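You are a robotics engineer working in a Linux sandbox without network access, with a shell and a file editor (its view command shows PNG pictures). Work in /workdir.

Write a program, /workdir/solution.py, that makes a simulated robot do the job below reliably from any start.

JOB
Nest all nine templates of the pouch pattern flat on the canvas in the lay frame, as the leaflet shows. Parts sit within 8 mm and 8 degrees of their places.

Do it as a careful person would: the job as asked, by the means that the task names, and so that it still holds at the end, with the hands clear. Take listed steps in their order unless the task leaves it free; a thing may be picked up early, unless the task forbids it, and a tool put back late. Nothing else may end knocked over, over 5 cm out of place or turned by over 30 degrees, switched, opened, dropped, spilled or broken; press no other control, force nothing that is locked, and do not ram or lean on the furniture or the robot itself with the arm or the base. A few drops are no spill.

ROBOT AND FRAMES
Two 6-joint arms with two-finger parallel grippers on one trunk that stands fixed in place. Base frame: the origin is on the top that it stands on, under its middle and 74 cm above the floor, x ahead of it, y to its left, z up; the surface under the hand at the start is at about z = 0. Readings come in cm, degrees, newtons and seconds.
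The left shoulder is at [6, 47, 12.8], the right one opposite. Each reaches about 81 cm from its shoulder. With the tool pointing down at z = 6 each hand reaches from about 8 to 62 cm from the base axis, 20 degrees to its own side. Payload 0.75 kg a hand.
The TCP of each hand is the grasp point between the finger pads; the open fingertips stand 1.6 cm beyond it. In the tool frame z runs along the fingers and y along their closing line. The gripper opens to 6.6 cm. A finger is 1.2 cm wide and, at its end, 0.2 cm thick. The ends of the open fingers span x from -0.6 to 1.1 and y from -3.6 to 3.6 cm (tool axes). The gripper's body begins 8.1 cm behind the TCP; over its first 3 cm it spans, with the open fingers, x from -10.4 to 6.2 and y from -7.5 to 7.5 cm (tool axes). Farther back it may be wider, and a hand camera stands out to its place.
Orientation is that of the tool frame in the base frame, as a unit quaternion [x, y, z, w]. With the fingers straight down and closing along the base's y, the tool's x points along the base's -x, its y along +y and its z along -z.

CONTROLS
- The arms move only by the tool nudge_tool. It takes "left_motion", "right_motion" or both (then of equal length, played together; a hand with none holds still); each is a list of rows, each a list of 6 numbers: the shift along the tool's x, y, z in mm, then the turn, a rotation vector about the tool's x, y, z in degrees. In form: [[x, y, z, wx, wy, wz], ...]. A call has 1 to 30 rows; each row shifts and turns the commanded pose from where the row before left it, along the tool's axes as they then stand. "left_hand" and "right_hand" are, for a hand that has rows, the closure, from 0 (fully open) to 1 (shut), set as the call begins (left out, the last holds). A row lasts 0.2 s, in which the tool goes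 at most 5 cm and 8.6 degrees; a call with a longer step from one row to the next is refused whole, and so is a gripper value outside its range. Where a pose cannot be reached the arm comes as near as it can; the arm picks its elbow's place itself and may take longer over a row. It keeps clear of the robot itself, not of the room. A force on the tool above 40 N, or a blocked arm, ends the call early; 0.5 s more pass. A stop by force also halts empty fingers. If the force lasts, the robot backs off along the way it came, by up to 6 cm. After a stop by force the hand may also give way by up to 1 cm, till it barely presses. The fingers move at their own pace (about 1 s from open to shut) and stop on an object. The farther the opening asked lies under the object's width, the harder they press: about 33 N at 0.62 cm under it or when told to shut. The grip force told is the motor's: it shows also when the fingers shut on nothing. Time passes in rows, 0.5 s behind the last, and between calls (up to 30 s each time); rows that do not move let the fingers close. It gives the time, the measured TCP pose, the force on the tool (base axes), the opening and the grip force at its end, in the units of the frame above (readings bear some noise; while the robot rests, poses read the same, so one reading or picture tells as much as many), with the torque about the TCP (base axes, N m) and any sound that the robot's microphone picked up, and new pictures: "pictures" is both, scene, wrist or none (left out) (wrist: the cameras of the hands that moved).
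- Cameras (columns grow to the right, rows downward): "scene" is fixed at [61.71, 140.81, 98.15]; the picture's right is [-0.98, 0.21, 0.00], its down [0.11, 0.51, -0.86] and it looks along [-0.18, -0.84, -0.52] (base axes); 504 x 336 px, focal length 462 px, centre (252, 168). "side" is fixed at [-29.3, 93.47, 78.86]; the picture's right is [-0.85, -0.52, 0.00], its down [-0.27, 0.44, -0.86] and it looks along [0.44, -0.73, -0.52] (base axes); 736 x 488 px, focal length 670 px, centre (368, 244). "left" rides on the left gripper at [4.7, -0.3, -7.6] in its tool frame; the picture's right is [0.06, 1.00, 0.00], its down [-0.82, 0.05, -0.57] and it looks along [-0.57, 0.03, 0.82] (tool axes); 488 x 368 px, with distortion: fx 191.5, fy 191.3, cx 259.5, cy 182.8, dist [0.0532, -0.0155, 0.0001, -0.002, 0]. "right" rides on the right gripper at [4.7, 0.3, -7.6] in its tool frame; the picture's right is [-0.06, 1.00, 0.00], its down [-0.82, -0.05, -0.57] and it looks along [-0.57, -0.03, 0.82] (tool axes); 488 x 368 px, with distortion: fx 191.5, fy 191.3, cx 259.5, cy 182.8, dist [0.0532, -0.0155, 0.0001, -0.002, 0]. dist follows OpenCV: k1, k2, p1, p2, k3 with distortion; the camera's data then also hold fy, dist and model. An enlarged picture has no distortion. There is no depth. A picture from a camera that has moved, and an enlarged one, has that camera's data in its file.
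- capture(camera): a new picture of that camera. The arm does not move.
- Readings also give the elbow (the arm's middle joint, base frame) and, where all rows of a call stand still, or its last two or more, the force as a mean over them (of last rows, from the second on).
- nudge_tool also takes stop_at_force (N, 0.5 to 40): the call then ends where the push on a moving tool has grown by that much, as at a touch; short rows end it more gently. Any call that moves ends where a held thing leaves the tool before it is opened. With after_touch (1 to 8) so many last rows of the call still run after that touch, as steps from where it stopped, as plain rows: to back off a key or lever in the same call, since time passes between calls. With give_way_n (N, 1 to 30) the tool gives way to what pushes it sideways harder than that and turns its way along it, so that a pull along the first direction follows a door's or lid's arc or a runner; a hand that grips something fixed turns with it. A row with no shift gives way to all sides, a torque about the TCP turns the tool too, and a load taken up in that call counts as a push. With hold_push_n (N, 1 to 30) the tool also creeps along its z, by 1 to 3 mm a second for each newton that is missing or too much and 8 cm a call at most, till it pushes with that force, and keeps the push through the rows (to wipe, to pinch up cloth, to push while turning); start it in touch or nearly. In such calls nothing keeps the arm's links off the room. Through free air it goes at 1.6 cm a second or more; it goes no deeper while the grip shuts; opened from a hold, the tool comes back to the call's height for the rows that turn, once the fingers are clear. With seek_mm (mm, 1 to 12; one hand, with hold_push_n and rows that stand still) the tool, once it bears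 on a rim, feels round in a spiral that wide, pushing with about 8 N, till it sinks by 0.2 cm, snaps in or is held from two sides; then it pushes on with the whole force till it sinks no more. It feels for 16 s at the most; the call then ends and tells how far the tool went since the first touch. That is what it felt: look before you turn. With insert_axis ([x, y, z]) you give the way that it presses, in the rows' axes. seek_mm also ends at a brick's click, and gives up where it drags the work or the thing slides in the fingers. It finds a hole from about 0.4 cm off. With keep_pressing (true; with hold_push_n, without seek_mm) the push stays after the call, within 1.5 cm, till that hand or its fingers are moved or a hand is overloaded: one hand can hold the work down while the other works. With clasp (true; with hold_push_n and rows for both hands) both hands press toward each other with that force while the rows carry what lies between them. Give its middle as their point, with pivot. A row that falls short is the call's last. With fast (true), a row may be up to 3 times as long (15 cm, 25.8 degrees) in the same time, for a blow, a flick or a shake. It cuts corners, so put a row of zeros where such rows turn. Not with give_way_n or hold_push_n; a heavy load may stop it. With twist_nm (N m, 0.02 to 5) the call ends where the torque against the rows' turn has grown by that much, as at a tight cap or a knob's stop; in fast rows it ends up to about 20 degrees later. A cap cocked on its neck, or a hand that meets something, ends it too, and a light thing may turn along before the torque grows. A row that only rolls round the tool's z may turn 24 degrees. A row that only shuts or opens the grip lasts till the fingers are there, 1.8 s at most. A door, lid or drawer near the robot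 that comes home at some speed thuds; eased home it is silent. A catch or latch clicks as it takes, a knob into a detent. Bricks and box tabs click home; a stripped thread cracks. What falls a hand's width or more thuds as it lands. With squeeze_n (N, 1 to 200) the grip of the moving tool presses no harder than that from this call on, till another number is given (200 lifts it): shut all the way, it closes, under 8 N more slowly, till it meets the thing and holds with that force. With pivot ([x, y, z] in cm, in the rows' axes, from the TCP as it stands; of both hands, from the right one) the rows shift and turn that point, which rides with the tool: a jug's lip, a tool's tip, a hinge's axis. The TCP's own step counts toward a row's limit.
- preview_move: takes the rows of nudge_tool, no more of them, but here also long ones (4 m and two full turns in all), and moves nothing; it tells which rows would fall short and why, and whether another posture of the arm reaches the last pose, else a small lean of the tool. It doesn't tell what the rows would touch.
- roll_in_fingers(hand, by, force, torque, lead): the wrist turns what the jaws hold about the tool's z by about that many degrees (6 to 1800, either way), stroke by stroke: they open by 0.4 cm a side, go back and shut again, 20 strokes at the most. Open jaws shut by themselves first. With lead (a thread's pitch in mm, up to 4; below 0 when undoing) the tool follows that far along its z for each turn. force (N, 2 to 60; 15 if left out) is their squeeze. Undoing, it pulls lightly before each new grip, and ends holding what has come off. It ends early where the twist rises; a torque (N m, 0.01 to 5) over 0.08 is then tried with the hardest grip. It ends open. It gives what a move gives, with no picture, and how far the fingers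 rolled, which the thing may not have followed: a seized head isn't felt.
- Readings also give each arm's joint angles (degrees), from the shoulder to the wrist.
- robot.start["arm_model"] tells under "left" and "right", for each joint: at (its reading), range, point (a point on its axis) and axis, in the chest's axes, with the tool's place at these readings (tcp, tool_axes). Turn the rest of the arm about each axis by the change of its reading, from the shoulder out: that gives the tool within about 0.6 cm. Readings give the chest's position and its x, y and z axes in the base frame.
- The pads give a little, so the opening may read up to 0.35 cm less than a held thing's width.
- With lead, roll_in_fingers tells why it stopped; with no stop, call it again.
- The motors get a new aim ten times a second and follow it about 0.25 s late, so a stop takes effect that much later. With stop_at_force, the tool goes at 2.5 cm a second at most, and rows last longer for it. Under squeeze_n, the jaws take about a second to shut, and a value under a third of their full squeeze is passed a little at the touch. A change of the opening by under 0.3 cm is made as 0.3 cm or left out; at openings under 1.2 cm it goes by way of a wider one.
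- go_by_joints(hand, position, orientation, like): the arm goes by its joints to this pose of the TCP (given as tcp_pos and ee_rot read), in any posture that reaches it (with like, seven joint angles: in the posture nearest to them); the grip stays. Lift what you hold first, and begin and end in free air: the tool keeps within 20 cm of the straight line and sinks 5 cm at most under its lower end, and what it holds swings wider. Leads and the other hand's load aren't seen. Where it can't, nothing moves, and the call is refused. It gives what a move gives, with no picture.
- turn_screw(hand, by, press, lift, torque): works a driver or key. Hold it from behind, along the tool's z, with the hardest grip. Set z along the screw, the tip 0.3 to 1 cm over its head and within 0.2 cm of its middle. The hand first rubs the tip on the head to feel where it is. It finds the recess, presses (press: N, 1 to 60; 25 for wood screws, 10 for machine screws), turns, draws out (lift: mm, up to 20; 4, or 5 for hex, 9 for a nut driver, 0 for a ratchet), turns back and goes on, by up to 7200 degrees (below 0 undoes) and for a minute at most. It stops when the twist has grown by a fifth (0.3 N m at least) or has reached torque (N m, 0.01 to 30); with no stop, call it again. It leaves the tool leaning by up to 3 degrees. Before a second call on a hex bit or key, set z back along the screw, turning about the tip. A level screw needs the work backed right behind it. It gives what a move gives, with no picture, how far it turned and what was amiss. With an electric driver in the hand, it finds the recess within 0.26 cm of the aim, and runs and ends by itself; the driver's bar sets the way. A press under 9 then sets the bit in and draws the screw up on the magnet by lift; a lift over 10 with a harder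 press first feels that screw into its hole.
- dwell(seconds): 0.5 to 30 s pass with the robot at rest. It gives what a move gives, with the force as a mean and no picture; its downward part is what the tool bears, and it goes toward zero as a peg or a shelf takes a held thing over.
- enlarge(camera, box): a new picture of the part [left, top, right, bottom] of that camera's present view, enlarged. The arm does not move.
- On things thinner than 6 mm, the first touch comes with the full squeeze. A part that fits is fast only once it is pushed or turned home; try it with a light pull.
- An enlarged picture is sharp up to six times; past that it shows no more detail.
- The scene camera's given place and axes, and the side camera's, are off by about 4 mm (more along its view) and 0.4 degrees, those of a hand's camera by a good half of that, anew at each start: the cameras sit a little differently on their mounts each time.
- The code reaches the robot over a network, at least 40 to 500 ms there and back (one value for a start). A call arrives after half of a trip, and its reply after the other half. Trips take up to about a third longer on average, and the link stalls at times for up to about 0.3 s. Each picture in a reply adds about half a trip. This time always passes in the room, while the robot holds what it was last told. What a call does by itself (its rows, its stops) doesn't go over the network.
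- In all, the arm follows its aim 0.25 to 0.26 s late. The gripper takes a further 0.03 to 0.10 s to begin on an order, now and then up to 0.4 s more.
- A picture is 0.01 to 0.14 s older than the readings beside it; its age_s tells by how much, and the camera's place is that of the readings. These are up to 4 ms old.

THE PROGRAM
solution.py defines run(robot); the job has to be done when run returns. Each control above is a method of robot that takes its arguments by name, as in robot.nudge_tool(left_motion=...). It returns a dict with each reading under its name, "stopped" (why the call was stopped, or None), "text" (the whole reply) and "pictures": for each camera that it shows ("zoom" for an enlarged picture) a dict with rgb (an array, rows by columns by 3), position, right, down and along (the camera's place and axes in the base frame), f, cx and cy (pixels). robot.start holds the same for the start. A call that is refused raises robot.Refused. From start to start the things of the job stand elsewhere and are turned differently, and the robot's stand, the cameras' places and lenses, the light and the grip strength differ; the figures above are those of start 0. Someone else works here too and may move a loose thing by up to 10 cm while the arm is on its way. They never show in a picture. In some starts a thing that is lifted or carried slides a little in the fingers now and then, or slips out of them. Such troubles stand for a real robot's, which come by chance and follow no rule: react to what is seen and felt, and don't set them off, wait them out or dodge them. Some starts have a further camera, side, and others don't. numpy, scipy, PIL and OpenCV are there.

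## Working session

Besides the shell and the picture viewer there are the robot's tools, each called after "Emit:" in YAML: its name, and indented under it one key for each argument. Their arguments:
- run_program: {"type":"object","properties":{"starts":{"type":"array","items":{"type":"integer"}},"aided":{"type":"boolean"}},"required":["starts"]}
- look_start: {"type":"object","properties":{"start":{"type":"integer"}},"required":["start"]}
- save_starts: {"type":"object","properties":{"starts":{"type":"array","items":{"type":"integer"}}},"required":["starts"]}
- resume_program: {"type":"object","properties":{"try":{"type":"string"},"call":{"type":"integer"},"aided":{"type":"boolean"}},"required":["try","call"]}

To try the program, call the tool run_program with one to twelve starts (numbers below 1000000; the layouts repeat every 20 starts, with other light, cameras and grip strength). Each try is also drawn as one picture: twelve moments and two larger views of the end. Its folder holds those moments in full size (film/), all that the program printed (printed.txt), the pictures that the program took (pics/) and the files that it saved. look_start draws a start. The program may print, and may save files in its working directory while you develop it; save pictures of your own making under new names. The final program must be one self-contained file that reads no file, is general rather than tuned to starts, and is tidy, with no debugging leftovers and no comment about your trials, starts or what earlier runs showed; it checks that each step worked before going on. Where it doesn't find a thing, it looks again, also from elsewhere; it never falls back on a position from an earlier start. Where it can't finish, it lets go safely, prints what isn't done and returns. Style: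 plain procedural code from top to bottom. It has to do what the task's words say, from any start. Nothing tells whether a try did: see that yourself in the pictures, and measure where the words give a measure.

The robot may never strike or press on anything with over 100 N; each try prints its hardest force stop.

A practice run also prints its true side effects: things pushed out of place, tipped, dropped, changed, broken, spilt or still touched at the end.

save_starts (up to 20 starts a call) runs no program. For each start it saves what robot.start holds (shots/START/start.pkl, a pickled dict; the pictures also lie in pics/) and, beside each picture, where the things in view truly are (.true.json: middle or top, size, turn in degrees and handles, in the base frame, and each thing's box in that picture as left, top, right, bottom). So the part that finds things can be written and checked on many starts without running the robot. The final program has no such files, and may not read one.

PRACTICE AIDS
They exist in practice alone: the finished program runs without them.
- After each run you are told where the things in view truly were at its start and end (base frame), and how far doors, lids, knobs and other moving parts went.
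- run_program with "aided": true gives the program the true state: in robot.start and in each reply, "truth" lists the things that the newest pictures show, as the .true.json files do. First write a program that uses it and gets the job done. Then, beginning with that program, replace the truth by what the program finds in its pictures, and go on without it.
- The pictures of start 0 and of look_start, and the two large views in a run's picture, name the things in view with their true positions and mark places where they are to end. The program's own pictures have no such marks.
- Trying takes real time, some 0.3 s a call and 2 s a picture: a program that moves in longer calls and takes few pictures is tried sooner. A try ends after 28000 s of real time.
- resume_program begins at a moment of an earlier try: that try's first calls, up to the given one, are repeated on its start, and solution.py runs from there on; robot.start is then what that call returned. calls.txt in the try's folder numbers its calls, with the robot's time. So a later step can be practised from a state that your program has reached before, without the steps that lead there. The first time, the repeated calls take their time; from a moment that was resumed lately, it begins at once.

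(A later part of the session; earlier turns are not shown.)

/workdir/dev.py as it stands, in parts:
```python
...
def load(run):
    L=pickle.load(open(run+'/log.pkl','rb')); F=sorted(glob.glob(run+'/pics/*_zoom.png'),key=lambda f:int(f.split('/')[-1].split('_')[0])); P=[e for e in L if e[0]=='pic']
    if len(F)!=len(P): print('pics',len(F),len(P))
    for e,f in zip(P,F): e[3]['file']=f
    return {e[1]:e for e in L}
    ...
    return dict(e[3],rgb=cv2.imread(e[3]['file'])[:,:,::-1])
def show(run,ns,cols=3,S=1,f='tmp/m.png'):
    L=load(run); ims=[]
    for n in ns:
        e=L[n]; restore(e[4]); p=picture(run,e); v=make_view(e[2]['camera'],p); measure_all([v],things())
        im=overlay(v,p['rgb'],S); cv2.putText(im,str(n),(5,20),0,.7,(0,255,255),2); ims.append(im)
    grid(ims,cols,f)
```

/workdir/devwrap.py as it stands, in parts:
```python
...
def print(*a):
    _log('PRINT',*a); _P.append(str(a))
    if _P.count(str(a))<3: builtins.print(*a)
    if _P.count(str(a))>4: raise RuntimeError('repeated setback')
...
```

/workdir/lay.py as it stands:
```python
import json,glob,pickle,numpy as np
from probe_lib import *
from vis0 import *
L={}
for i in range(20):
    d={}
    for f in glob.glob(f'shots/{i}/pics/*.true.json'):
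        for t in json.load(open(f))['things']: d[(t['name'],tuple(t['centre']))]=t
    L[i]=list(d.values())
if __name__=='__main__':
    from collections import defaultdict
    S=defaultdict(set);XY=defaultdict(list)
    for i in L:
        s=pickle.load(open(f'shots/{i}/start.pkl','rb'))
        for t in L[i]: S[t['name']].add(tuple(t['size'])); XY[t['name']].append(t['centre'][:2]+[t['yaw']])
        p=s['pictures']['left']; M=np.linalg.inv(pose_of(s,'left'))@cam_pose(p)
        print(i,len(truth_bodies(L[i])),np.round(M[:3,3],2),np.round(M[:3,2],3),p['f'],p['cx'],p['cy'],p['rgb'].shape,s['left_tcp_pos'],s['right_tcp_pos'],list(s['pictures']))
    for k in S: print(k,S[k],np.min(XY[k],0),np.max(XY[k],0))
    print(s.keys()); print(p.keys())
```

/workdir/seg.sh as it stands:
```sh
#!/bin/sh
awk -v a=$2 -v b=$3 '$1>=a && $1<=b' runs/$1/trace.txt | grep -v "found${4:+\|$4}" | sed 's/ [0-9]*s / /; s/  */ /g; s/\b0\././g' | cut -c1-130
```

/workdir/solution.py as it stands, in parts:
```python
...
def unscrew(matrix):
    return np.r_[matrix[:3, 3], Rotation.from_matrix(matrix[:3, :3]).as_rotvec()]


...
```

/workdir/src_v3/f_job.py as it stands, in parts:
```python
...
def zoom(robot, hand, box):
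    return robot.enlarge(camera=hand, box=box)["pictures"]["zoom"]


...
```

```bash
cd /workdir && ./seg.sh 015_start36 160 207; grep found runs/015_start36/trace.txt | tail -3; sed -n 168,176p runs/015_start36/calls.txt | cut -c1-300; ./seg.sh 015_start38 15 105 | head -90
```

```text
161 search [19.04 10.95 15. ]
163 look r d [ .07 -.04 .02 -.02 -.03 . ] fr100w gu100 fa100 si2100 ta100
163 LAID side 2 [ . -.05 -.01 -.04 -.03 .05]
163 PICK right body pitch -15 head 160
165 look r d [-.15 -.03 .08 -.06 .25 -.17] bo100w so100 fr90 si1100 gu100 fr88
166 settle 1 .09/.20
167 look r d [-.06 -.02 .02 -.18 .12 -.06] bo100 so100
169 settle 2 .10/.11
170 look r d [ . .04 . -.02 .1 -.06] bo100
171 held 1.64
171 LOWER body 
172 STOP stopped in row 8 (right hand): the held thing left the tool; the commanded pose is now the measured one nts allow a turn 
172 FORGET body
173 PRINT the right hand was stopped: stopped in row 8 (right hand): the held thing left the tool; the commanded pose is now the m
173 search [ 42.17 -24.08 22. ]
175 look r d [ .1 -.13 -.14 .27 -.13 .11] fr72 so98w fr77
175 PICK right body pitch 16 head -30
179 look r d [ .11 .14 .03 .26 -.05 .05] bo100w so100
180 settle 1 .16/.20
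181 look r d [ .02 -.02 -.01 -.03 -.01 .08] bo100 so100
185 settle 4 .10/.11
186 look r d [ .02 .01 .01 -.07 .05 -.07] bo100
187 held 1.66
187 LOWER body 
192 look r d [-.01 -.06 -.07 -.13 -.11 .22] bo93 ta100w gu100 fr100 si2100 bo93
193 settle 1 .16/.20
195 look r d [-.04 .07 .01 -.2 .03 .02] bo97 ta100w bo100 gu100 fr100 si2100
195 bring z1.00 off .17 [ .02 . -.17 .35 -.37 .08] gap .66 h .76 .89
196 settle 1 .14/.15
198 look r d [-.03 . .01 . -.03 -.01] bo100 bo100 gu100w ta100 fr96 si2100
198 bring z0.12 off .12 [-.08 -.03 -.05 -.01 -.12 -.26] gap .57 h .06 .08
198 SLIDE body
201 settle 3 .11/.11
203 look r d [.02 .03 .01 .01 .02 .01] gu100w bo93 bo100 ta100 fa97w fr79 fr100 fr81
203 bring z0.06 off .10 [ .06 -.02 -.07 . .06 -.21] gap .17 h -.01 -.00
205 search [24.42 7.77 15. ]
207 look r d [ .12 -.06 .01 .06 -.19 -.07] fr100w gu99 fa100 bo100 si1100 si2100
207 LAID body [ .02 -.03 -.01 .03 -.01 -.16]
207 PICK left pocket pitch 0 head -80
10 26s found frame [ 28.75   6.82   1.8   -0.    -0.   149.97]
15 39s found side 2 [ 20.24 -25.41   1.1    0.    -0.     6.41]
175 327s found body [ 42.18 -24.01   1.2   -0.08  -0.2  -83.12]
168 317.7 s nudge_tool
169 319.1 s nudge_tool
170 319.1 s enlarge
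171 321.0 s nudge_tool
172 323.0 s nudge_tool
173 323.8 s go_by_joints
174 326.6 s nudge_tool
175 326.7 s enlarge
176 333.7 s nudge_tool
15 look r d [ .02 -.27 .08 1.11 -.8 .3 ] fr100w bo100w so100
15 PICK left gusset pitch -15 head -120
18 look l d [-.11 .12 -.24 .33 -.23 .85] gu100w fl100 po100 fa100
20 settle 2 .14/.20
21 look l d [-.04 -.01 -.04 -.02 -.09 .05] gu100 fl100
25 settle 4 .18/.11
26 look l d [-.01 . .03 -.08 -.04 .08] gu100
28 settle 2 .05/.11
29 look l d [-.01 .01 . -.04 -.06 -. ] gu100
30 held 1.63
30 LOWER gusset 
35 look l d [ .55 .26 -.04 .42 .51 -.49] fr91w gu100 fr91w
38 settle 3 .15/.20
40 look l d [ . .05 -.06 .13 .19 .01] gu100 fr94w fr100 gu100
40 bring z1.00 off .18 [ .08 .04 -.11 .1 -.52 .31] gap .88 h .78 1.00
44 settle 4 .19/.17
46 look l d [-. -. -.01 .09 .03 .06] gu100 fr96 fr100 gu100
46 bring z0.12 off .19 [-.06 .1 .19 .51 -.16 -.13] gap .85 h .26 .35
46 SLIDE gusset
50 settle 4 .33/.13
52 look l d [ .03 .01 -.06 .01 .17 -.01] gu100 gu100 fr84 fr100 fr78
52 bring z0.06 off .40 [ .3 .03 .3 .37 -.37 -.06] gap .03 h .27 .44
56 settle 4 .29/.13
58 look l d [-.01 -.01 . .01 -.02 .02] gu100 gu100 fr76 fr100 fr76
58 bring z0.06 off .32 [ .05 -.01 .39 .34 -.25 -.05] gap .08 h .39 .51
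62 settle 4 .29/.13
64 look l d [ .01 -.01 . .01 .02 .04] gu100 gu96 fr76 fr100 fr76
64 bring z0.06 off .27 [-.03 .05 .35 .43 -.06 -.06] gap .02 h .39 .44
68 settle 4 .21/.13
70 look l d [-.02 . -.03 .01 .04 . ] gu100 fr76 gu96 fr100 fr76
70 bring z0.06 off .24 [-.05 .06 .27 .2 -.26 -.04] gap .01 h .28 .39
71 LOWER gusset 
74 look l d [-.09 -.01 .02 .14 -.1 -.08] fr100 gu100
76 settle 2 .12/.20
78 look l d [ .02 .07 .01 .01 .02 -.05] gu99 fr96w fr100 gu100
78 bring z1.00 off .13 [.04 .1 .06 .6 .13 .07] gap .86 h 1.01 1.10
79 settle 1 .16/.17
81 look l d [ .03 -.02 .01 -.04 -.03 .01] gu100 fr92 fr100 gu100 fr87
81 bring z0.12 off .19 [ .04 .05 .21 .33 -.21 -.12] gap .90 h .28 .38
81 SLIDE gusset
85 settle 4 .22/.13
87 look l d [ .02 -.03 .02 . -.04 .01] gu100 gu92 fr76 fr95 gu92 fr76
87 bring z0.06 off .22 [ .02 .06 .25 .27 -.22 -.02] gap .02 h .26 .36
91 settle 4 .26/.13
93 look l d [-. . .02 -.01 -.04 -. ] gu100 fr82 gu100 fr100 fr82
93 bring z0.06 off .28 [-.07 -.04 .34 .08 -.09 -.27] gap .03 h .38 .42
97 settle 4 .16/.13
99 look l d [ .01 . .04 .02 -.08 .01] gu100 fr100 fr100 gu100
99 bring z0.06 off .15 [-.02 .01 .19 .09 -.13 -.04] gap .06 h .22 .28
101 search [39.61 -.57 15. ]
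105 look l d [-.2 -.09 .23 -.57 -.51 .31] fr97w gu100
105 LAID gusset [-.06 -.08 . . -.01 -.15]
105 PICK right tab pitch 0 head -150
```

View /workdir/runs/015_start36/film.png

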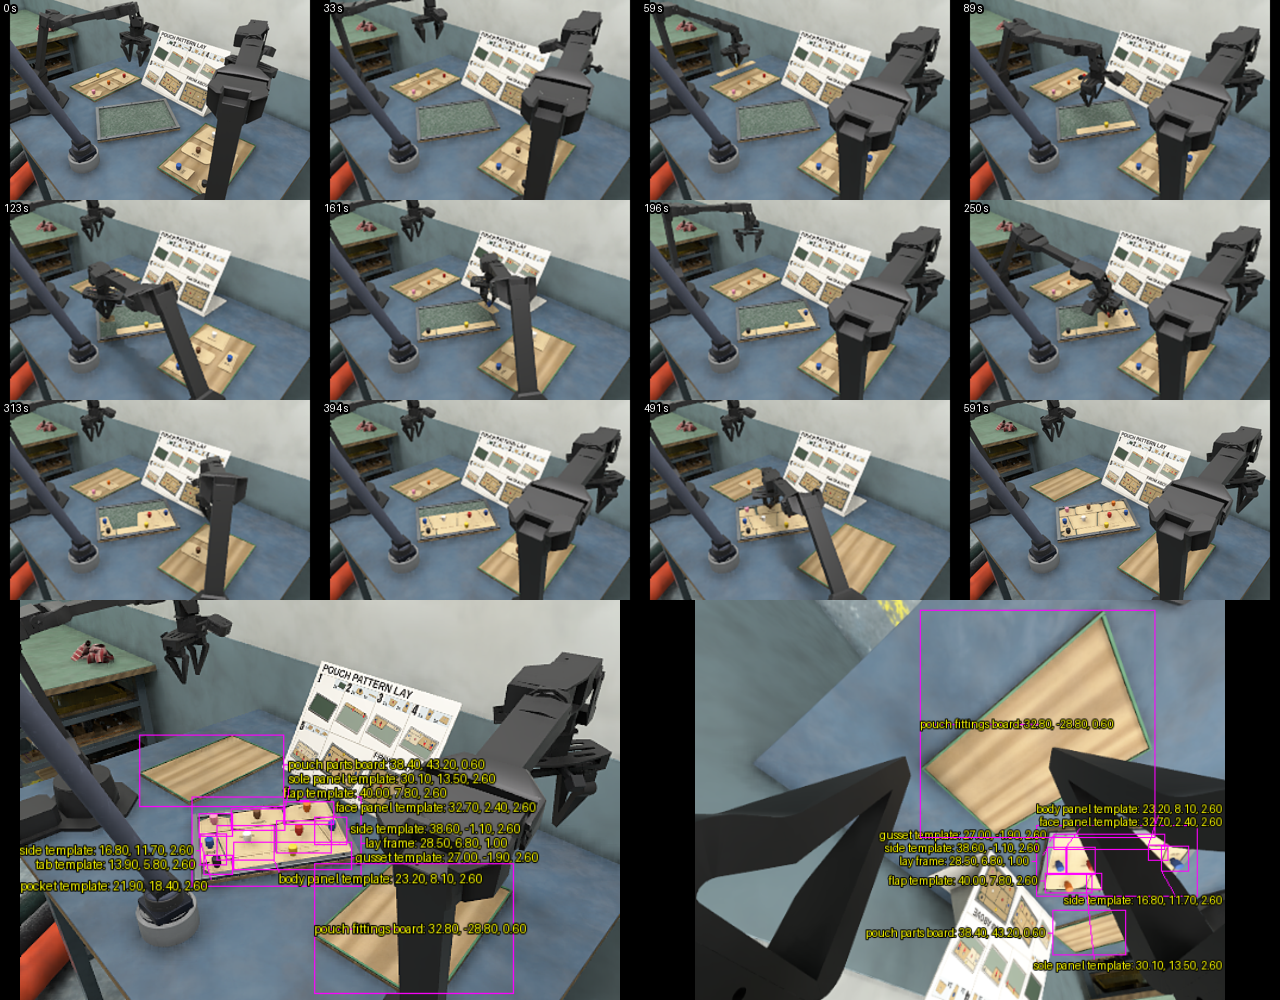

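```bash
cd /workdir && ls shots; ls shots/0 shots/0/pics; python - <<'E'
import json,glob
print(open(glob.glob('shots/0/pics/*scene*.true.json')[0]).read()[:1500])
E
ls runs/015_start36 runs/015_start36/film
```

```text
0
1
10
11
12
13
14
15
16
17
18
19
2
3
4
5
6
7
8
9
shots/0:
pics
start.pkl

shots/0/pics:
000_left.json
000_left.png
000_left.true.json
000_right.json
000_right.png
000_right.true.json
000_scene.json
000_scene.png
000_scene.true.json
000_side.json
000_side.png
000_side.true.json
{"time_s": 0.0, "things": [{"name": "lay frame", "centre": [33.5, -0.1, 1.0], "size": [33.0, 23.0, 1.9], "yaw": -8.0, "tilt": 0, "foot_top_z": [0.0, 1.9], "box": [207, 170, 300, 211]}, {"name": "gusset template", "centre": [35.1, 37.3, 2.1], "size": [24.0, 3.6, 2.7], "yaw": -3.0, "tilt": 0, "foot_top_z": [0.7, 3.4], "box": [232, 248, 310, 266]}, {"name": "tab template", "centre": [24.8, -35.9, 2.1], "size": [5.5, 3.6, 2.7], "yaw": -1.0, "tilt": 0, "foot_top_z": [0.7, 3.4], "box": [249, 138, 262, 146]}, {"name": "side template", "centre": [38.4, -37.1, 2.1], "size": [4.7, 9.4, 2.7], "yaw": -91.0, "tilt": 0, "foot_top_z": [0.7, 3.4], "box": [213, 140, 235, 149]}, {"name": "face panel template", "centre": [44.3, 25.8, 2.1], "size": [11.7, 9.4, 2.7], "yaw": 87.0, "tilt": 0, "foot_top_z": [0.7, 3.4], "box": [220, 224, 253, 248]}, {"name": "body panel template", "centre": [46.3, -26.7, 2.1], "size": [12.5, 9.4, 2.7], "yaw": -91.0, "tilt": 0, "foot_top_z": [0.7, 3.4], "box": [197, 150, 222, 166]}, {"name": "side template", "centre": [24.8, -25.0, 2.1], "size": [4.7, 9.4, 2.7], "yaw": -1.0, "tilt": 0, "foot_top_z": [0.7, 3.4], "box": [253, 149, 268, 161]}, {"name": "flap template", "centre": [33.4, 26.4, 2.1], "size": [10.8, 6.4, 2.7], "yaw": 87.0, "tilt": 0, "foot_top_z": [0.7, 3.4], "box":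 [257, 222, 281, 245]}, {"name": "sole panel template", "centre": [35.2, -26.1, 2.1], "size": [11.8, 6.4, 2.7], "yaw": -91.0, "tilt": 0, "foot_top_z": [0.7, 3.4], "box": [227, 149, 245, 164]}, {"n
runs/015_start36:
calls.txt
film
film.png
log.pkl
pics
printed.txt
solution.py
trace.txt

runs/015_start36/film:
00_0s.png
01_33s.png
02_59s.png
03_89s.png
04_123s.png
05_161s.png
06_196s.png
07_250s.png
08_313s.png
09_394s.png
10_491s.png
11_591s.png
```

```bash
cd /workdir && python - <<'E'
import json,glob,cv2,numpy as np
tiles=[]
for s in range(20):
    best=None
    for f in glob.glob(f'shots/{s}/pics/*.true.json'):
        for t in json.load(open(f))['things']:
            if 'leaflet' in t['name']:
                b=t['box']; a=(b[2]-b[0])*(b[3]-b[1])*(3 if 'side' in f else 1)
                if best is None or a>best[0]: best=(a,f,b)
    if best is None: print(s,'none'); continue
    im=cv2.imread(best[1].replace('.true.json','.png')); b=best[2]
    c=im[max(b[1],0):b[3],max(b[0],0):b[2]]
    print(s,best[1][-22:],c.shape)
    c=cv2.resize(c,(380,320),interpolation=cv2.INTER_CUBIC); cv2.putText(c,str(s),(5,25),0,.8,(0,0,255),2); tiles.append(c)
while len(tiles)%5: tiles.append(tiles[0]*0)
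cv2.imwrite('tmp/m.png',np.vstack([np.hstack(tiles[i:i+5]) for i in range(0,len(tiles),5)]))
E
```

```text
0 ics/000_side.true.json (214, 225, 3)
1 ics/000_side.true.json (159, 153, 3)
2 ics/000_side.true.json (171, 200, 3)
3 ics/000_side.true.json (151, 205, 3)
4 ics/000_side.true.json (165, 134, 3)
5 ics/000_side.true.json (271, 153, 3)
6 ics/000_side.true.json (242, 179, 3)
7 ics/000_left.true.json (147, 282, 3)
8 none
9 ics/000_side.true.json (284, 245, 3)
10 none
11 none
12 ics/000_side.true.json (208, 163, 3)
13 ics/000_side.true.json (175, 160, 3)
14 ics/000_side.true.json (202, 198, 3)
15 ics/000_left.true.json (166, 274, 3)
16 ics/000_side.true.json (165, 142, 3)
17 ics/000_side.true.json (179, 137, 3)
18 ics/000_side.true.json (157, 155, 3)
19 ics/000_side.true.json (227, 185, 3)
```

View /workdir/tmp/m.png

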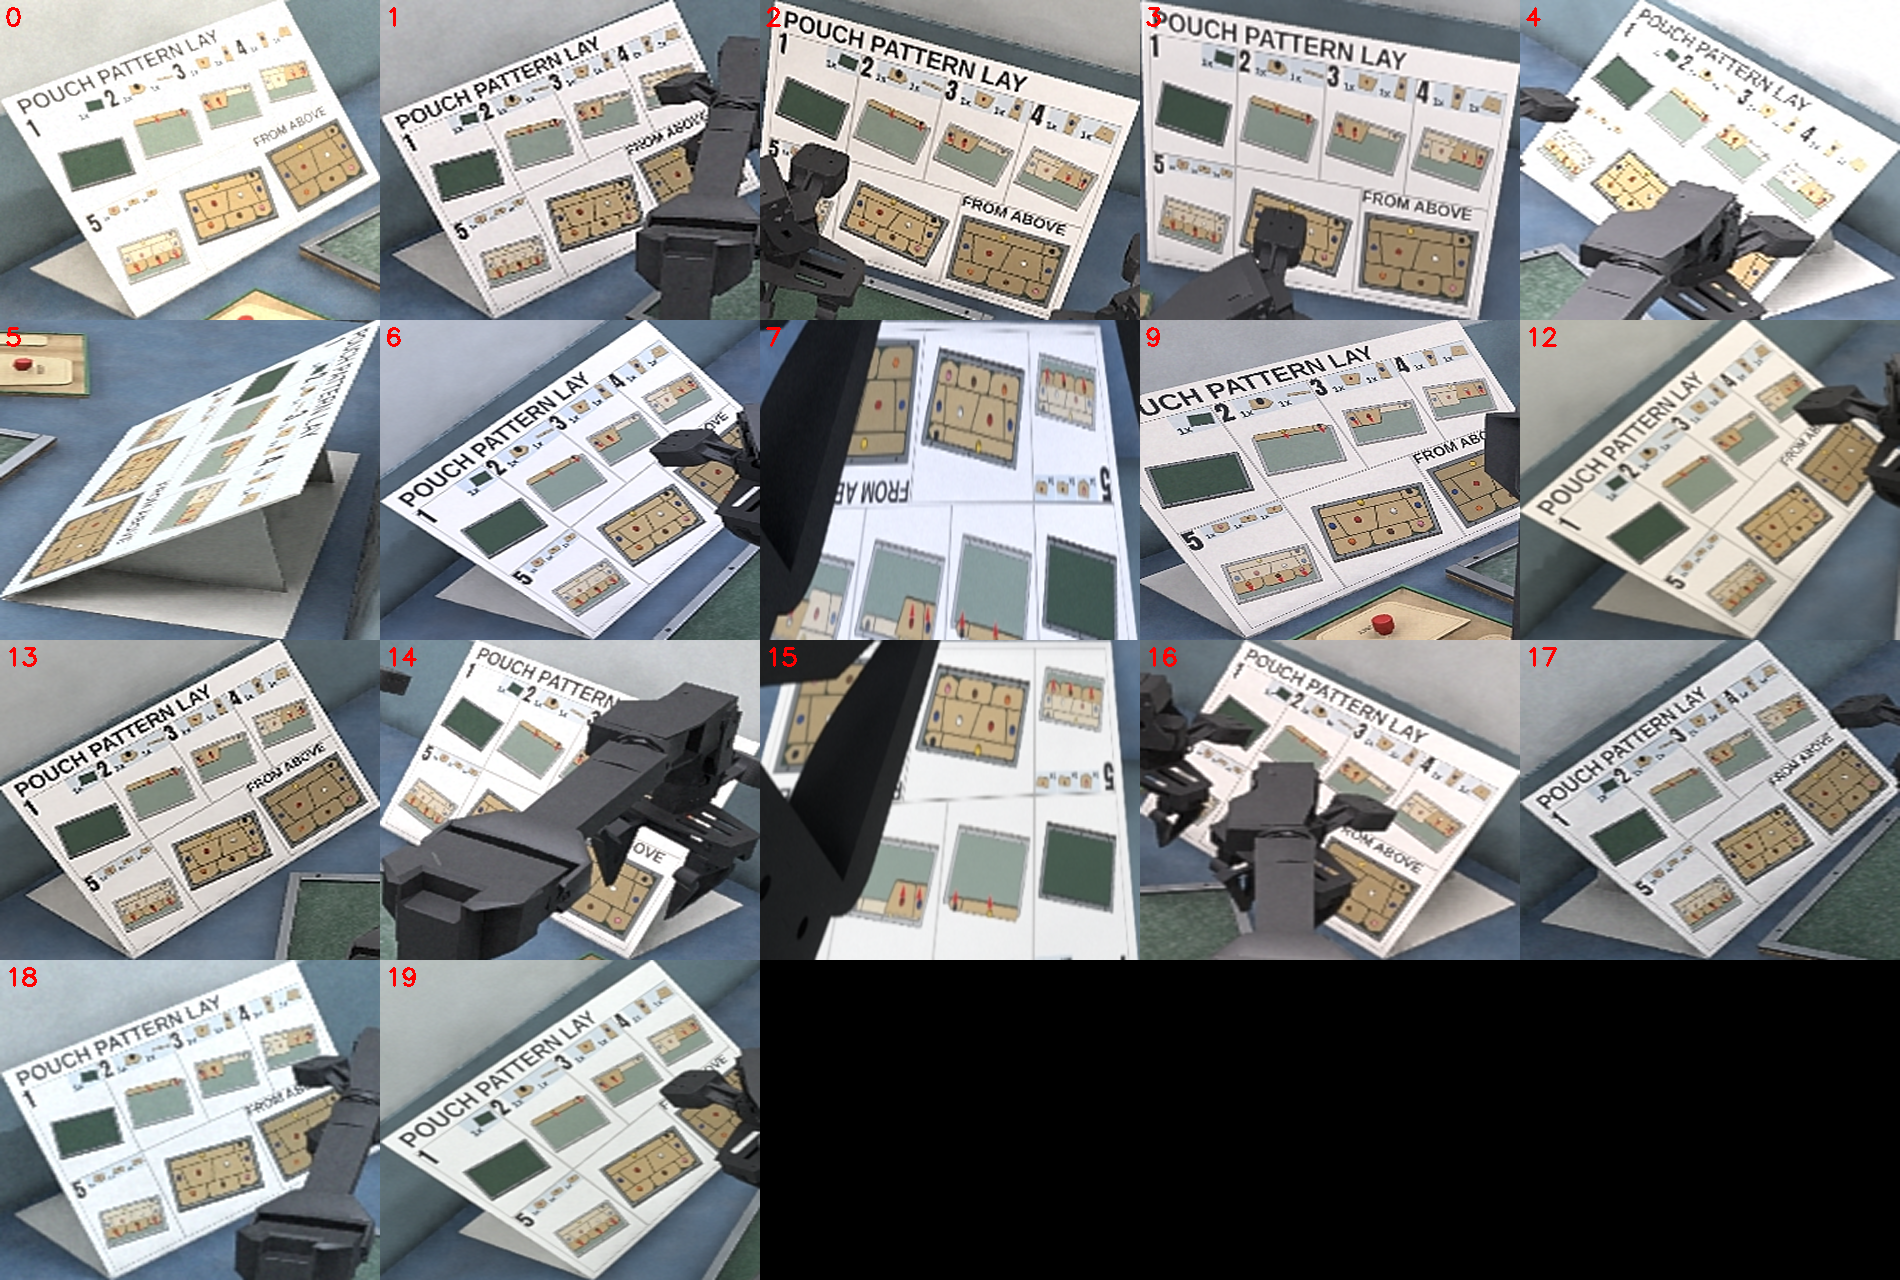

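```bash
cd /workdir && ls runs/015_start36/pics | head -8; ls runs/015_start9/pics | head -12; grep -n "found frame" runs/015_start*/trace.txt | cut -c1-120
```

```text
000_left.json
000_left.png
000_right.json
000_right.png
000_scene.json
000_scene.png
000_side.json
000_side.png
000_left.json
000_left.png
000_right.json
000_right.png
000_scene.json
000_scene.png
000_side.json
000_side.png
005_zoom.json
005_zoom.png
006_zoom.json
006_zoom.png
runs/015_start11/trace.txt:15:10 28s found frame [ 28.08   4.47   1.8   -0.    -0.   163.5 ]
runs/015_start17/trace.txt:17:13 37s found frame [37.45  7.11  1.8   0.    0.   93.02]
runs/015_start30/trace.txt:15:10 27s found frame [41.96  1.12  1.8  -0.    0.   86.92]
runs/015_start32/trace.txt:17:12 34s found frame [ 29.37   6.52   1.8    0.01   0.   112.05]
runs/015_start33/trace.txt:15:10 27s found frame [36.05  1.95  1.8  -0.   -0.   41.47]
runs/015_start36/trace.txt:15:10 26s found frame [ 28.75   6.82   1.8   -0.    -0.   149.97]
runs/015_start38/trace.txt:15:10 26s found frame [34.14  3.91  1.8   0.01  0.   35.11]
runs/015_start39/trace.txt:15:12 36s found frame [26.62  8.28  1.8  -0.    0.   10.87]
runs/015_start6/trace.txt:16:12 36s found frame [34.78  6.95  1.8   0.    0.   90.68]
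runs/015_start7/trace.txt:15:10 26s found frame [34.87  6.61  1.8  -0.    0.   85.29]
runs/015_start9/trace.txt:15:10 25s found frame [38.46  1.25  1.8  -0.   -0.   88.1 ]
```

View /workdir/start0/pics/000_side.png

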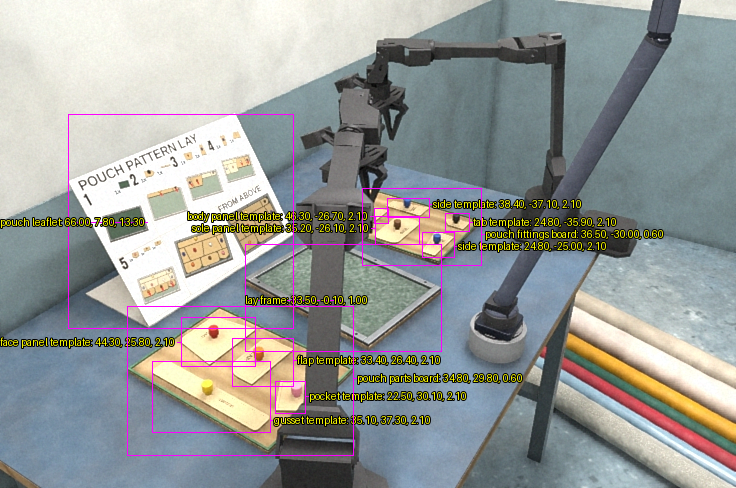

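```bash
cd /workdir && python - <<'E'
import cv2,numpy as np,glob
fs=['runs/015_start36/pics/010_zoom.png','runs/015_start9/pics/010_zoom.png','runs/015_start33/pics/010_zoom.png','runs/015_start38/pics/010_zoom.png']
fs=[f if glob.glob(f) else None for f in fs]; print(fs, sorted(glob.glob('runs/015_start36/pics/*zoom.png'))[:6])
ims=[cv2.resize(cv2.imread(f),(800,608)) for f in fs if f]
cv2.imwrite('tmp/m.png',np.vstack([np.hstack(ims[:2]),np.hstack(ims[2:4])]))
E
```

```text
['runs/015_start36/pics/010_zoom.png', 'runs/015_start9/pics/010_zoom.png', 'runs/015_start33/pics/010_zoom.png', 'runs/015_start38/pics/010_zoom.png'] ['runs/015_start36/pics/005_zoom.png', 'runs/015_start36/pics/006_zoom.png', 'runs/015_start36/pics/009_zoom.png', 'runs/015_start36/pics/010_zoom.png', 'runs/015_start36/pics/013_zoom.png', 'runs/015_start36/pics/016_zoom.png']
```

View /workdir/tmp/m.png

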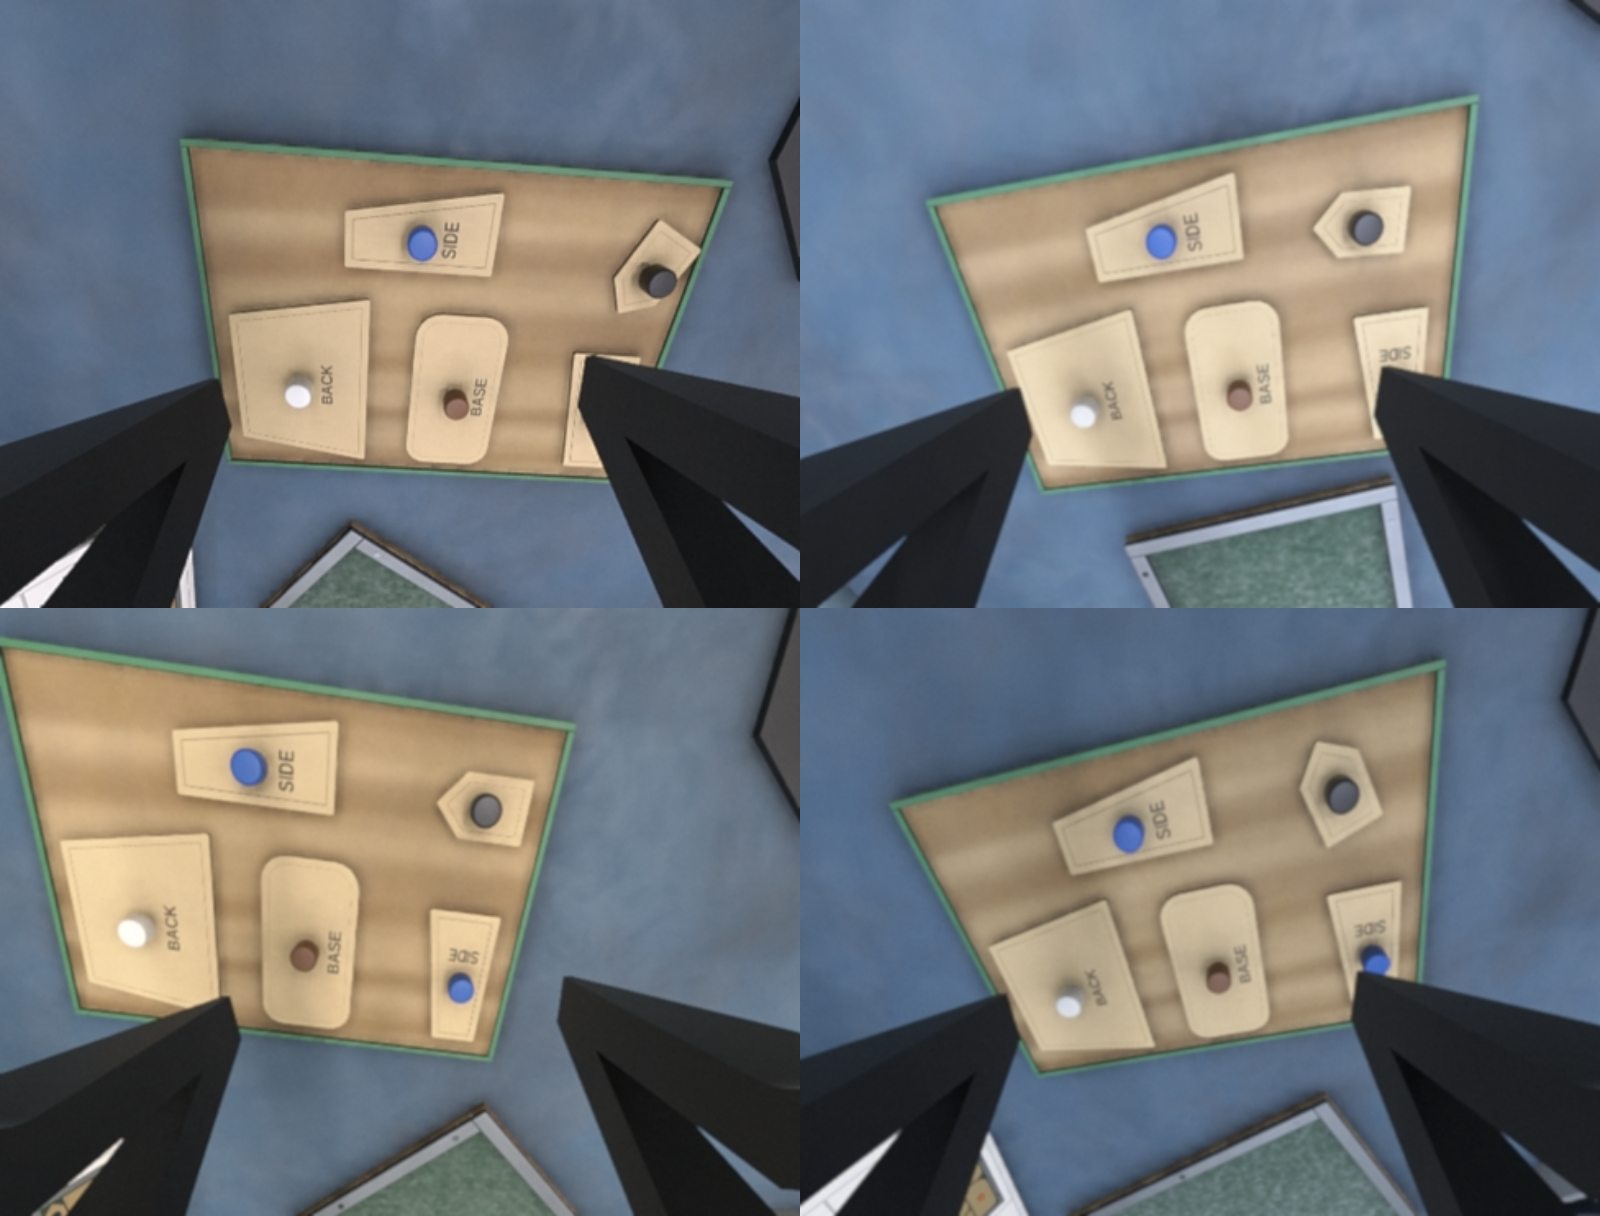

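```bash
cd /workdir; ls runs | head -20; for r in runs/00[1-6]_*; do echo $r $(ls $r/pics/*.png | wc -l) $(ls $r | tr '\n' ' '); done | head -20; ls tmp | head -50
```

```text
003_start0
004_start0
005_start0
006_start0
007_start1
007_start10
007_start12
007_start13
007_start15
007_start16
007_start18
007_start19
007_start2
007_start3
007_start5
007_start8
008_start1
008_start13
008_start8
009_start104
runs/003_start0 13 calls.txt film film.png pics printed.txt solution.py z_l1.png z_l2.png z_l3.png z_leaf.png z_leaf_a.png z_leaf_b.png z_leaf_c.png z_leaf_d.png z_r1.png
runs/004_start0 13 calls.txt film film.png log.pkl pics printed.txt solution.py z_a.png z_a1.png z_b.png z_b1.png z_c.png z_c1.png z_d.png z_d1.png z_e.png
runs/005_start0 43 calls.txt film film.png log.pkl pics printed.txt solution.py z_body.png z_body_f.png z_face.png z_face_f.png z_flap.png z_flap_f.png z_fr0.png z_fr0_f.png z_fr0_s.png z_fr1.png z_fr1_f.png z_fr1_s.png z_fr2.png z_fr2_f.png z_fr2_s.png z_fr3.png z_fr3_f.png z_fr3_s.png z_gus1.png z_gus1_f.png z_gus2.png z_gus2_f.png z_leaf0.png z_leaf1.png z_leaf20.png z_leaf21.png z_leaf22.png z_leaf23.png z_pocket.png z_pocket_f.png z_side1.png z_side1_f.png z_side2.png z_side2_f.png z_side_c.png z_sole.png z_sole_f.png z_tab.png z_tab_f.png
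runs/006_start0 45 calls.txt film film.png log.pkl pics printed.txt solution.py z_after.png z_after_z.png z_at.png z_dn-0.2.png z_dn-0.4.png z_dn0.3.png z_dn0.6.png z_dn0.png z_dn_z.png z_hov.png z_lift.png z_lift_z.png z_over.png z_over_z.png z_pre.png z_rel.png z_shut.png z_st0_f.png z_st10_f.png z_st11_f.png z_st12_f.png z_st13_f.png z_st14_f.png z_st15_f.png z_st16_f.png z_st17_f.png z_st18_f.png z_st19_f.png z_st1_f.png z_st20_f.png z_st21_f.png z_st22_f.png z_st23_f.png z_st2_f.png z_st3_f.png z_st4_f.png z_st5_f.png z_st6_f.png z_st7_f.png z_st8_f.png z_st9_f.png
a.png
b_old.py
cases.pkl
col.pkl
corr.pkl
f_body_f.png
f_face_f.png
f_flap_f.png
f_fr0_f.png
f_fr1_f.png
f_fr2_f.png
f_fr3_f.png
f_gus1_f.png
f_gus2_f.png
f_pocket_f.png
f_side1_f.png
f_side2_f.png
f_sole_f.png
f_tab_f.png
leaf_hi.png
leaf_lo.png
left0.png
left1.png
m.png
m2.png
res.pkl
right0.png
right1.png
s.png
scene0.png
scene1.png
```

```bash
cd /workdir && python - <<'E'
import cv2,numpy as np
fs=['runs/005_start0/z_leaf2%d.png'%i for i in range(4)]+['runs/005_start0/z_fr%d.png'%i for i in range(2)]
ims=[cv2.imread(f) for f in fs]; print([i.shape for i in ims])
ims=[cv2.resize(i,(640,480),interpolation=cv2.INTER_AREA) for i in ims]
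cv2.imwrite('tmp/m.png',np.vstack([np.hstack(ims[:3]),np.hstack(ims[3:])]))
print(cv2.imread('tmp/leaf_hi.png').shape)
E
```

```text
[(372, 488, 3), (372, 488, 3), (372, 488, 3), (372, 488, 3), (372, 488, 3), (372, 488, 3)]
(1000, 1400, 3)
```

View /workdir/tmp/m.png

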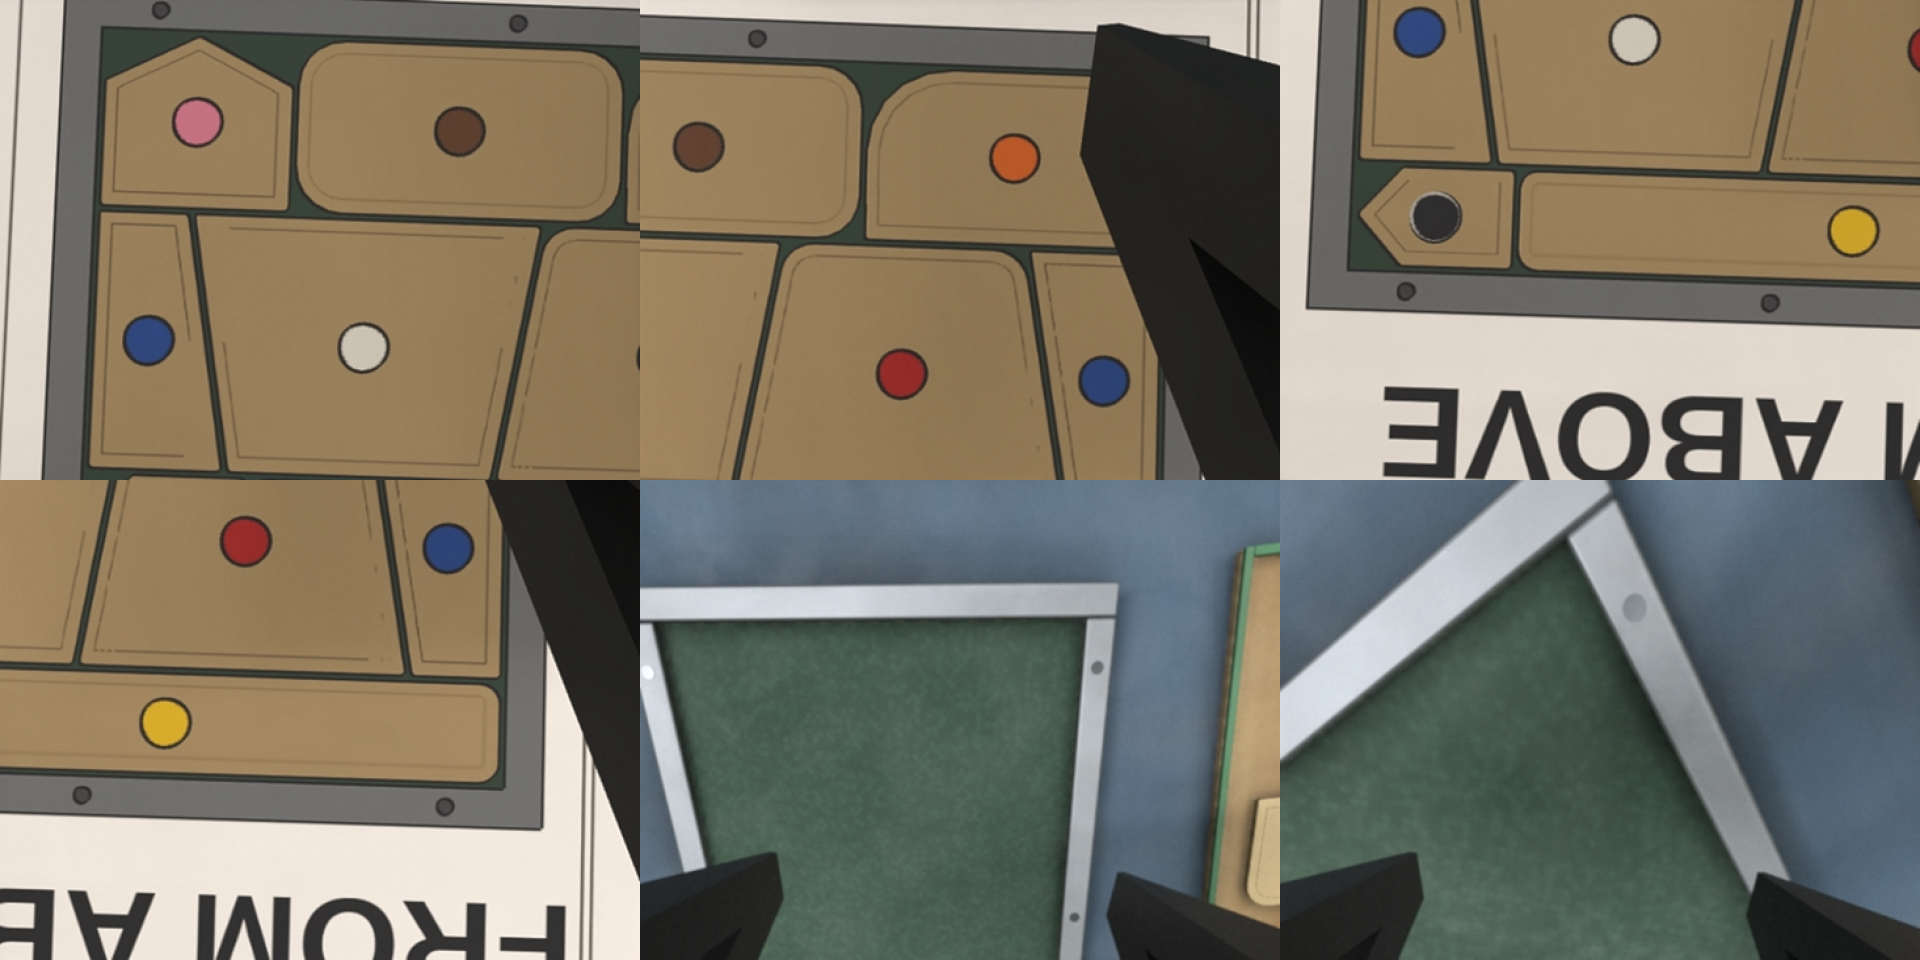

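```bash
cd /workdir && cat dev.py | head -40; cat ed.py; cat > t40.py <<'E'
import sys,pickle,glob,numpy as np
import solution as S
from numpy.linalg import inv,norm
np.set_printoptions(precision=2,suppress=True,linewidth=200)
for r in sorted(sum([glob.glob('runs/'+a+'*') for a in sys.argv[1:]],[])):
    L=pickle.load(open(r+'/log.pkl','rb')); prev={}; out=[]
    for e in L:
        if e[0]!='pic': continue
        st=e[4]
        for n in list(prev):
            if n not in st['holder']: del prev[n]
        for n in st['holder']:
            if n in prev:
                d=S.unscrew(inv(prev[n])@st['pose'][n]); 
                if norm(d[:3])>.22 or norm(d[3:])>2.5*S.DEG: out.append(f'{e[1]} {n} {np.r_[d[:3],d[3:]/S.DEG]}')
            prev[n]=st['pose'][n]
    print(r,*out,sep='\n   ')
E
python t40.py 014 015
```

```text
import pickle,glob,time,sys
for f in sorted(glob.glob('/workdir/src/[a-f]_*.py')): exec(open(f).read())
import lay as lay_,vis0
def reset():
    for h in HANDS: joint_offsets[h][:]=0
    pose.clear();holder.clear();last_seen.clear();doubt[:]=0
    for h in HANDS: believe(h,np.eye(4),spread(.5,.5,2.5,3)); loosen(h+" arm",np.diag(np.square(np.array([1,.7,1,2,2,0])*DEG))); mount[h]=nominal_mount(h)
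def truth(i):
    o={};n=0
    for k,T in vis0.truth_bodies(lay_.L[i%20],.4):
        if k=='side': n+=1;k=f'side {n}'
        o[k]=T
    return o
def pics(run):
    return {e[1]:e[2] for e in pickle.load(open(run+'/log.pkl','rb')) if e[0]=='pic'}
def overlay(view,rgb,S=2,names=None):
    im=cv2.resize(np.ascontiguousarray(rgb[:,:,::-1]),None,fx=S,fy=S,interpolation=cv2.INTER_CUBIC)
    m=cv2.resize(np.isnan(view['grey']).astype(np.uint8),None,fx=S,fy=S,interpolation=cv2.INTER_NEAREST)
    im[m>0]=im[m>0]//2+np.uint8([40,0,40])
    for n in names or things():
        e,sl=showing(view,n)
        if len(e)==0: continue
        px,nr,slope=linearise(view,e,seen_from(view,n)[0]); st,off,sh=contrast(view,px,nr,e[:,6]==1,2)
        for a,s_,h in zip(px,st.max(1),sh):
            cv2.circle(im,tuple(int(v) for v in (a+.5)*S*8-4),8,(0,200,0) if s_>0 else (0,0,255) if h else (255,0,255),-1,cv2.LINE_AA,3)
    return im
def grid(ims,cols,f):
    H=max(i.shape[0] for i in ims);W=max(i.shape[1] for i in ims)
    ims=[cv2.copyMakeBorder(i,0,H-i.shape[0],0,W-i.shape[1],0) for i in ims]
    while len(ims)%cols: ims.append(ims[0]*0)
    cv2.imwrite(f,np.vstack([np.hstack(ims[r:r+cols]) for r in range(0,len(ims),cols)]))
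np.set_printoptions(precision=2,suppress=True,linewidth=200)
def nice(T):
    v=unscrew(T); return np.r_[v[:3],v[3:]/DEG]
def load(run):
    L=pickle.load(open(run+'/log.pkl','rb')); F=sorted(glob.glob(run+'/pics/*_zoom.png'),key=lambda f:int(f.split('/')[-1].split('_')[0])); P=[e for e in L if e[0]=='pic']
    if len(F)!=len(P): print('pics',len(F),len(P))
    for e,f in zip(P,F): e[3]['file']=f
    return {e[1]:e for e in L}
def restore(S):
def sub(f,a,b,end=None):
    f='/workdir/src/'+[x for x in __import__('os').listdir('/workdir/src') if x[0]==f][0]
    s=open(f).read(); assert s.count(a)==1,(s.count(a),a)
    if end is not None: a=s[s.index(a):s.index(end,s.index(a)) if end else None]
    open(f,'w').write(s.replace(a,b))
runs/014_start14
runs/014_start15
   199 side 1 [ 0.01  0.05 -0.07 -0.27  0.08  3.04]
   332 pocket [-0.02 -0.   -0.02 -0.13  0.01 -4.62]
runs/014_start2
runs/014_start3
   306 sole [ 0.14 -0.17  0.05 -0.51  0.26  0.5 ]
runs/014_start4
   129 side 1 [-0.02 -0.04 -0.27  0.16  0.05  0.15]
runs/014_start8
   131 side 1 [-0.04 -0.02 -0.18 -0.67  1.92  2.74]
runs/015_start11
   34 gusset [-0.   -0.04 -0.22 -1.09 -0.65  0.08]
   69 tab [-0.09 -0.08 -0.29 -1.52  2.7   0.62]
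runs/015_start17
runs/015_start30
   68 tab [-0.01  0.14 -0.2   0.42  0.8  -0.9 ]
   319 flap [-0.    0.03 -0.23 -0.23 -0.06  0.23]
runs/015_start32
runs/015_start33
runs/015_start36
   82 side 1 [ 0.03  0.06 -0.07  0.16 -1.17  2.22]
runs/015_start38
   218 face [ 0.03 -0.03 -0.21 -0.91  0.09 -2.56]
   407 flap [ 0.03 -0.02 -0.54 -0.89 -0.46  1.01]
runs/015_start39
   97 tab [ 0.   -0.   -0.23  0.08 -0.29  0.14]
   193 face [-0.02  0.02 -0.24 -0.38 -0.68 -1.38]
   398 flap [-0.01  0.01 -0.55 -2.08 -0.14  2.48]
runs/015_start6
runs/015_start7
runs/015_start9
```

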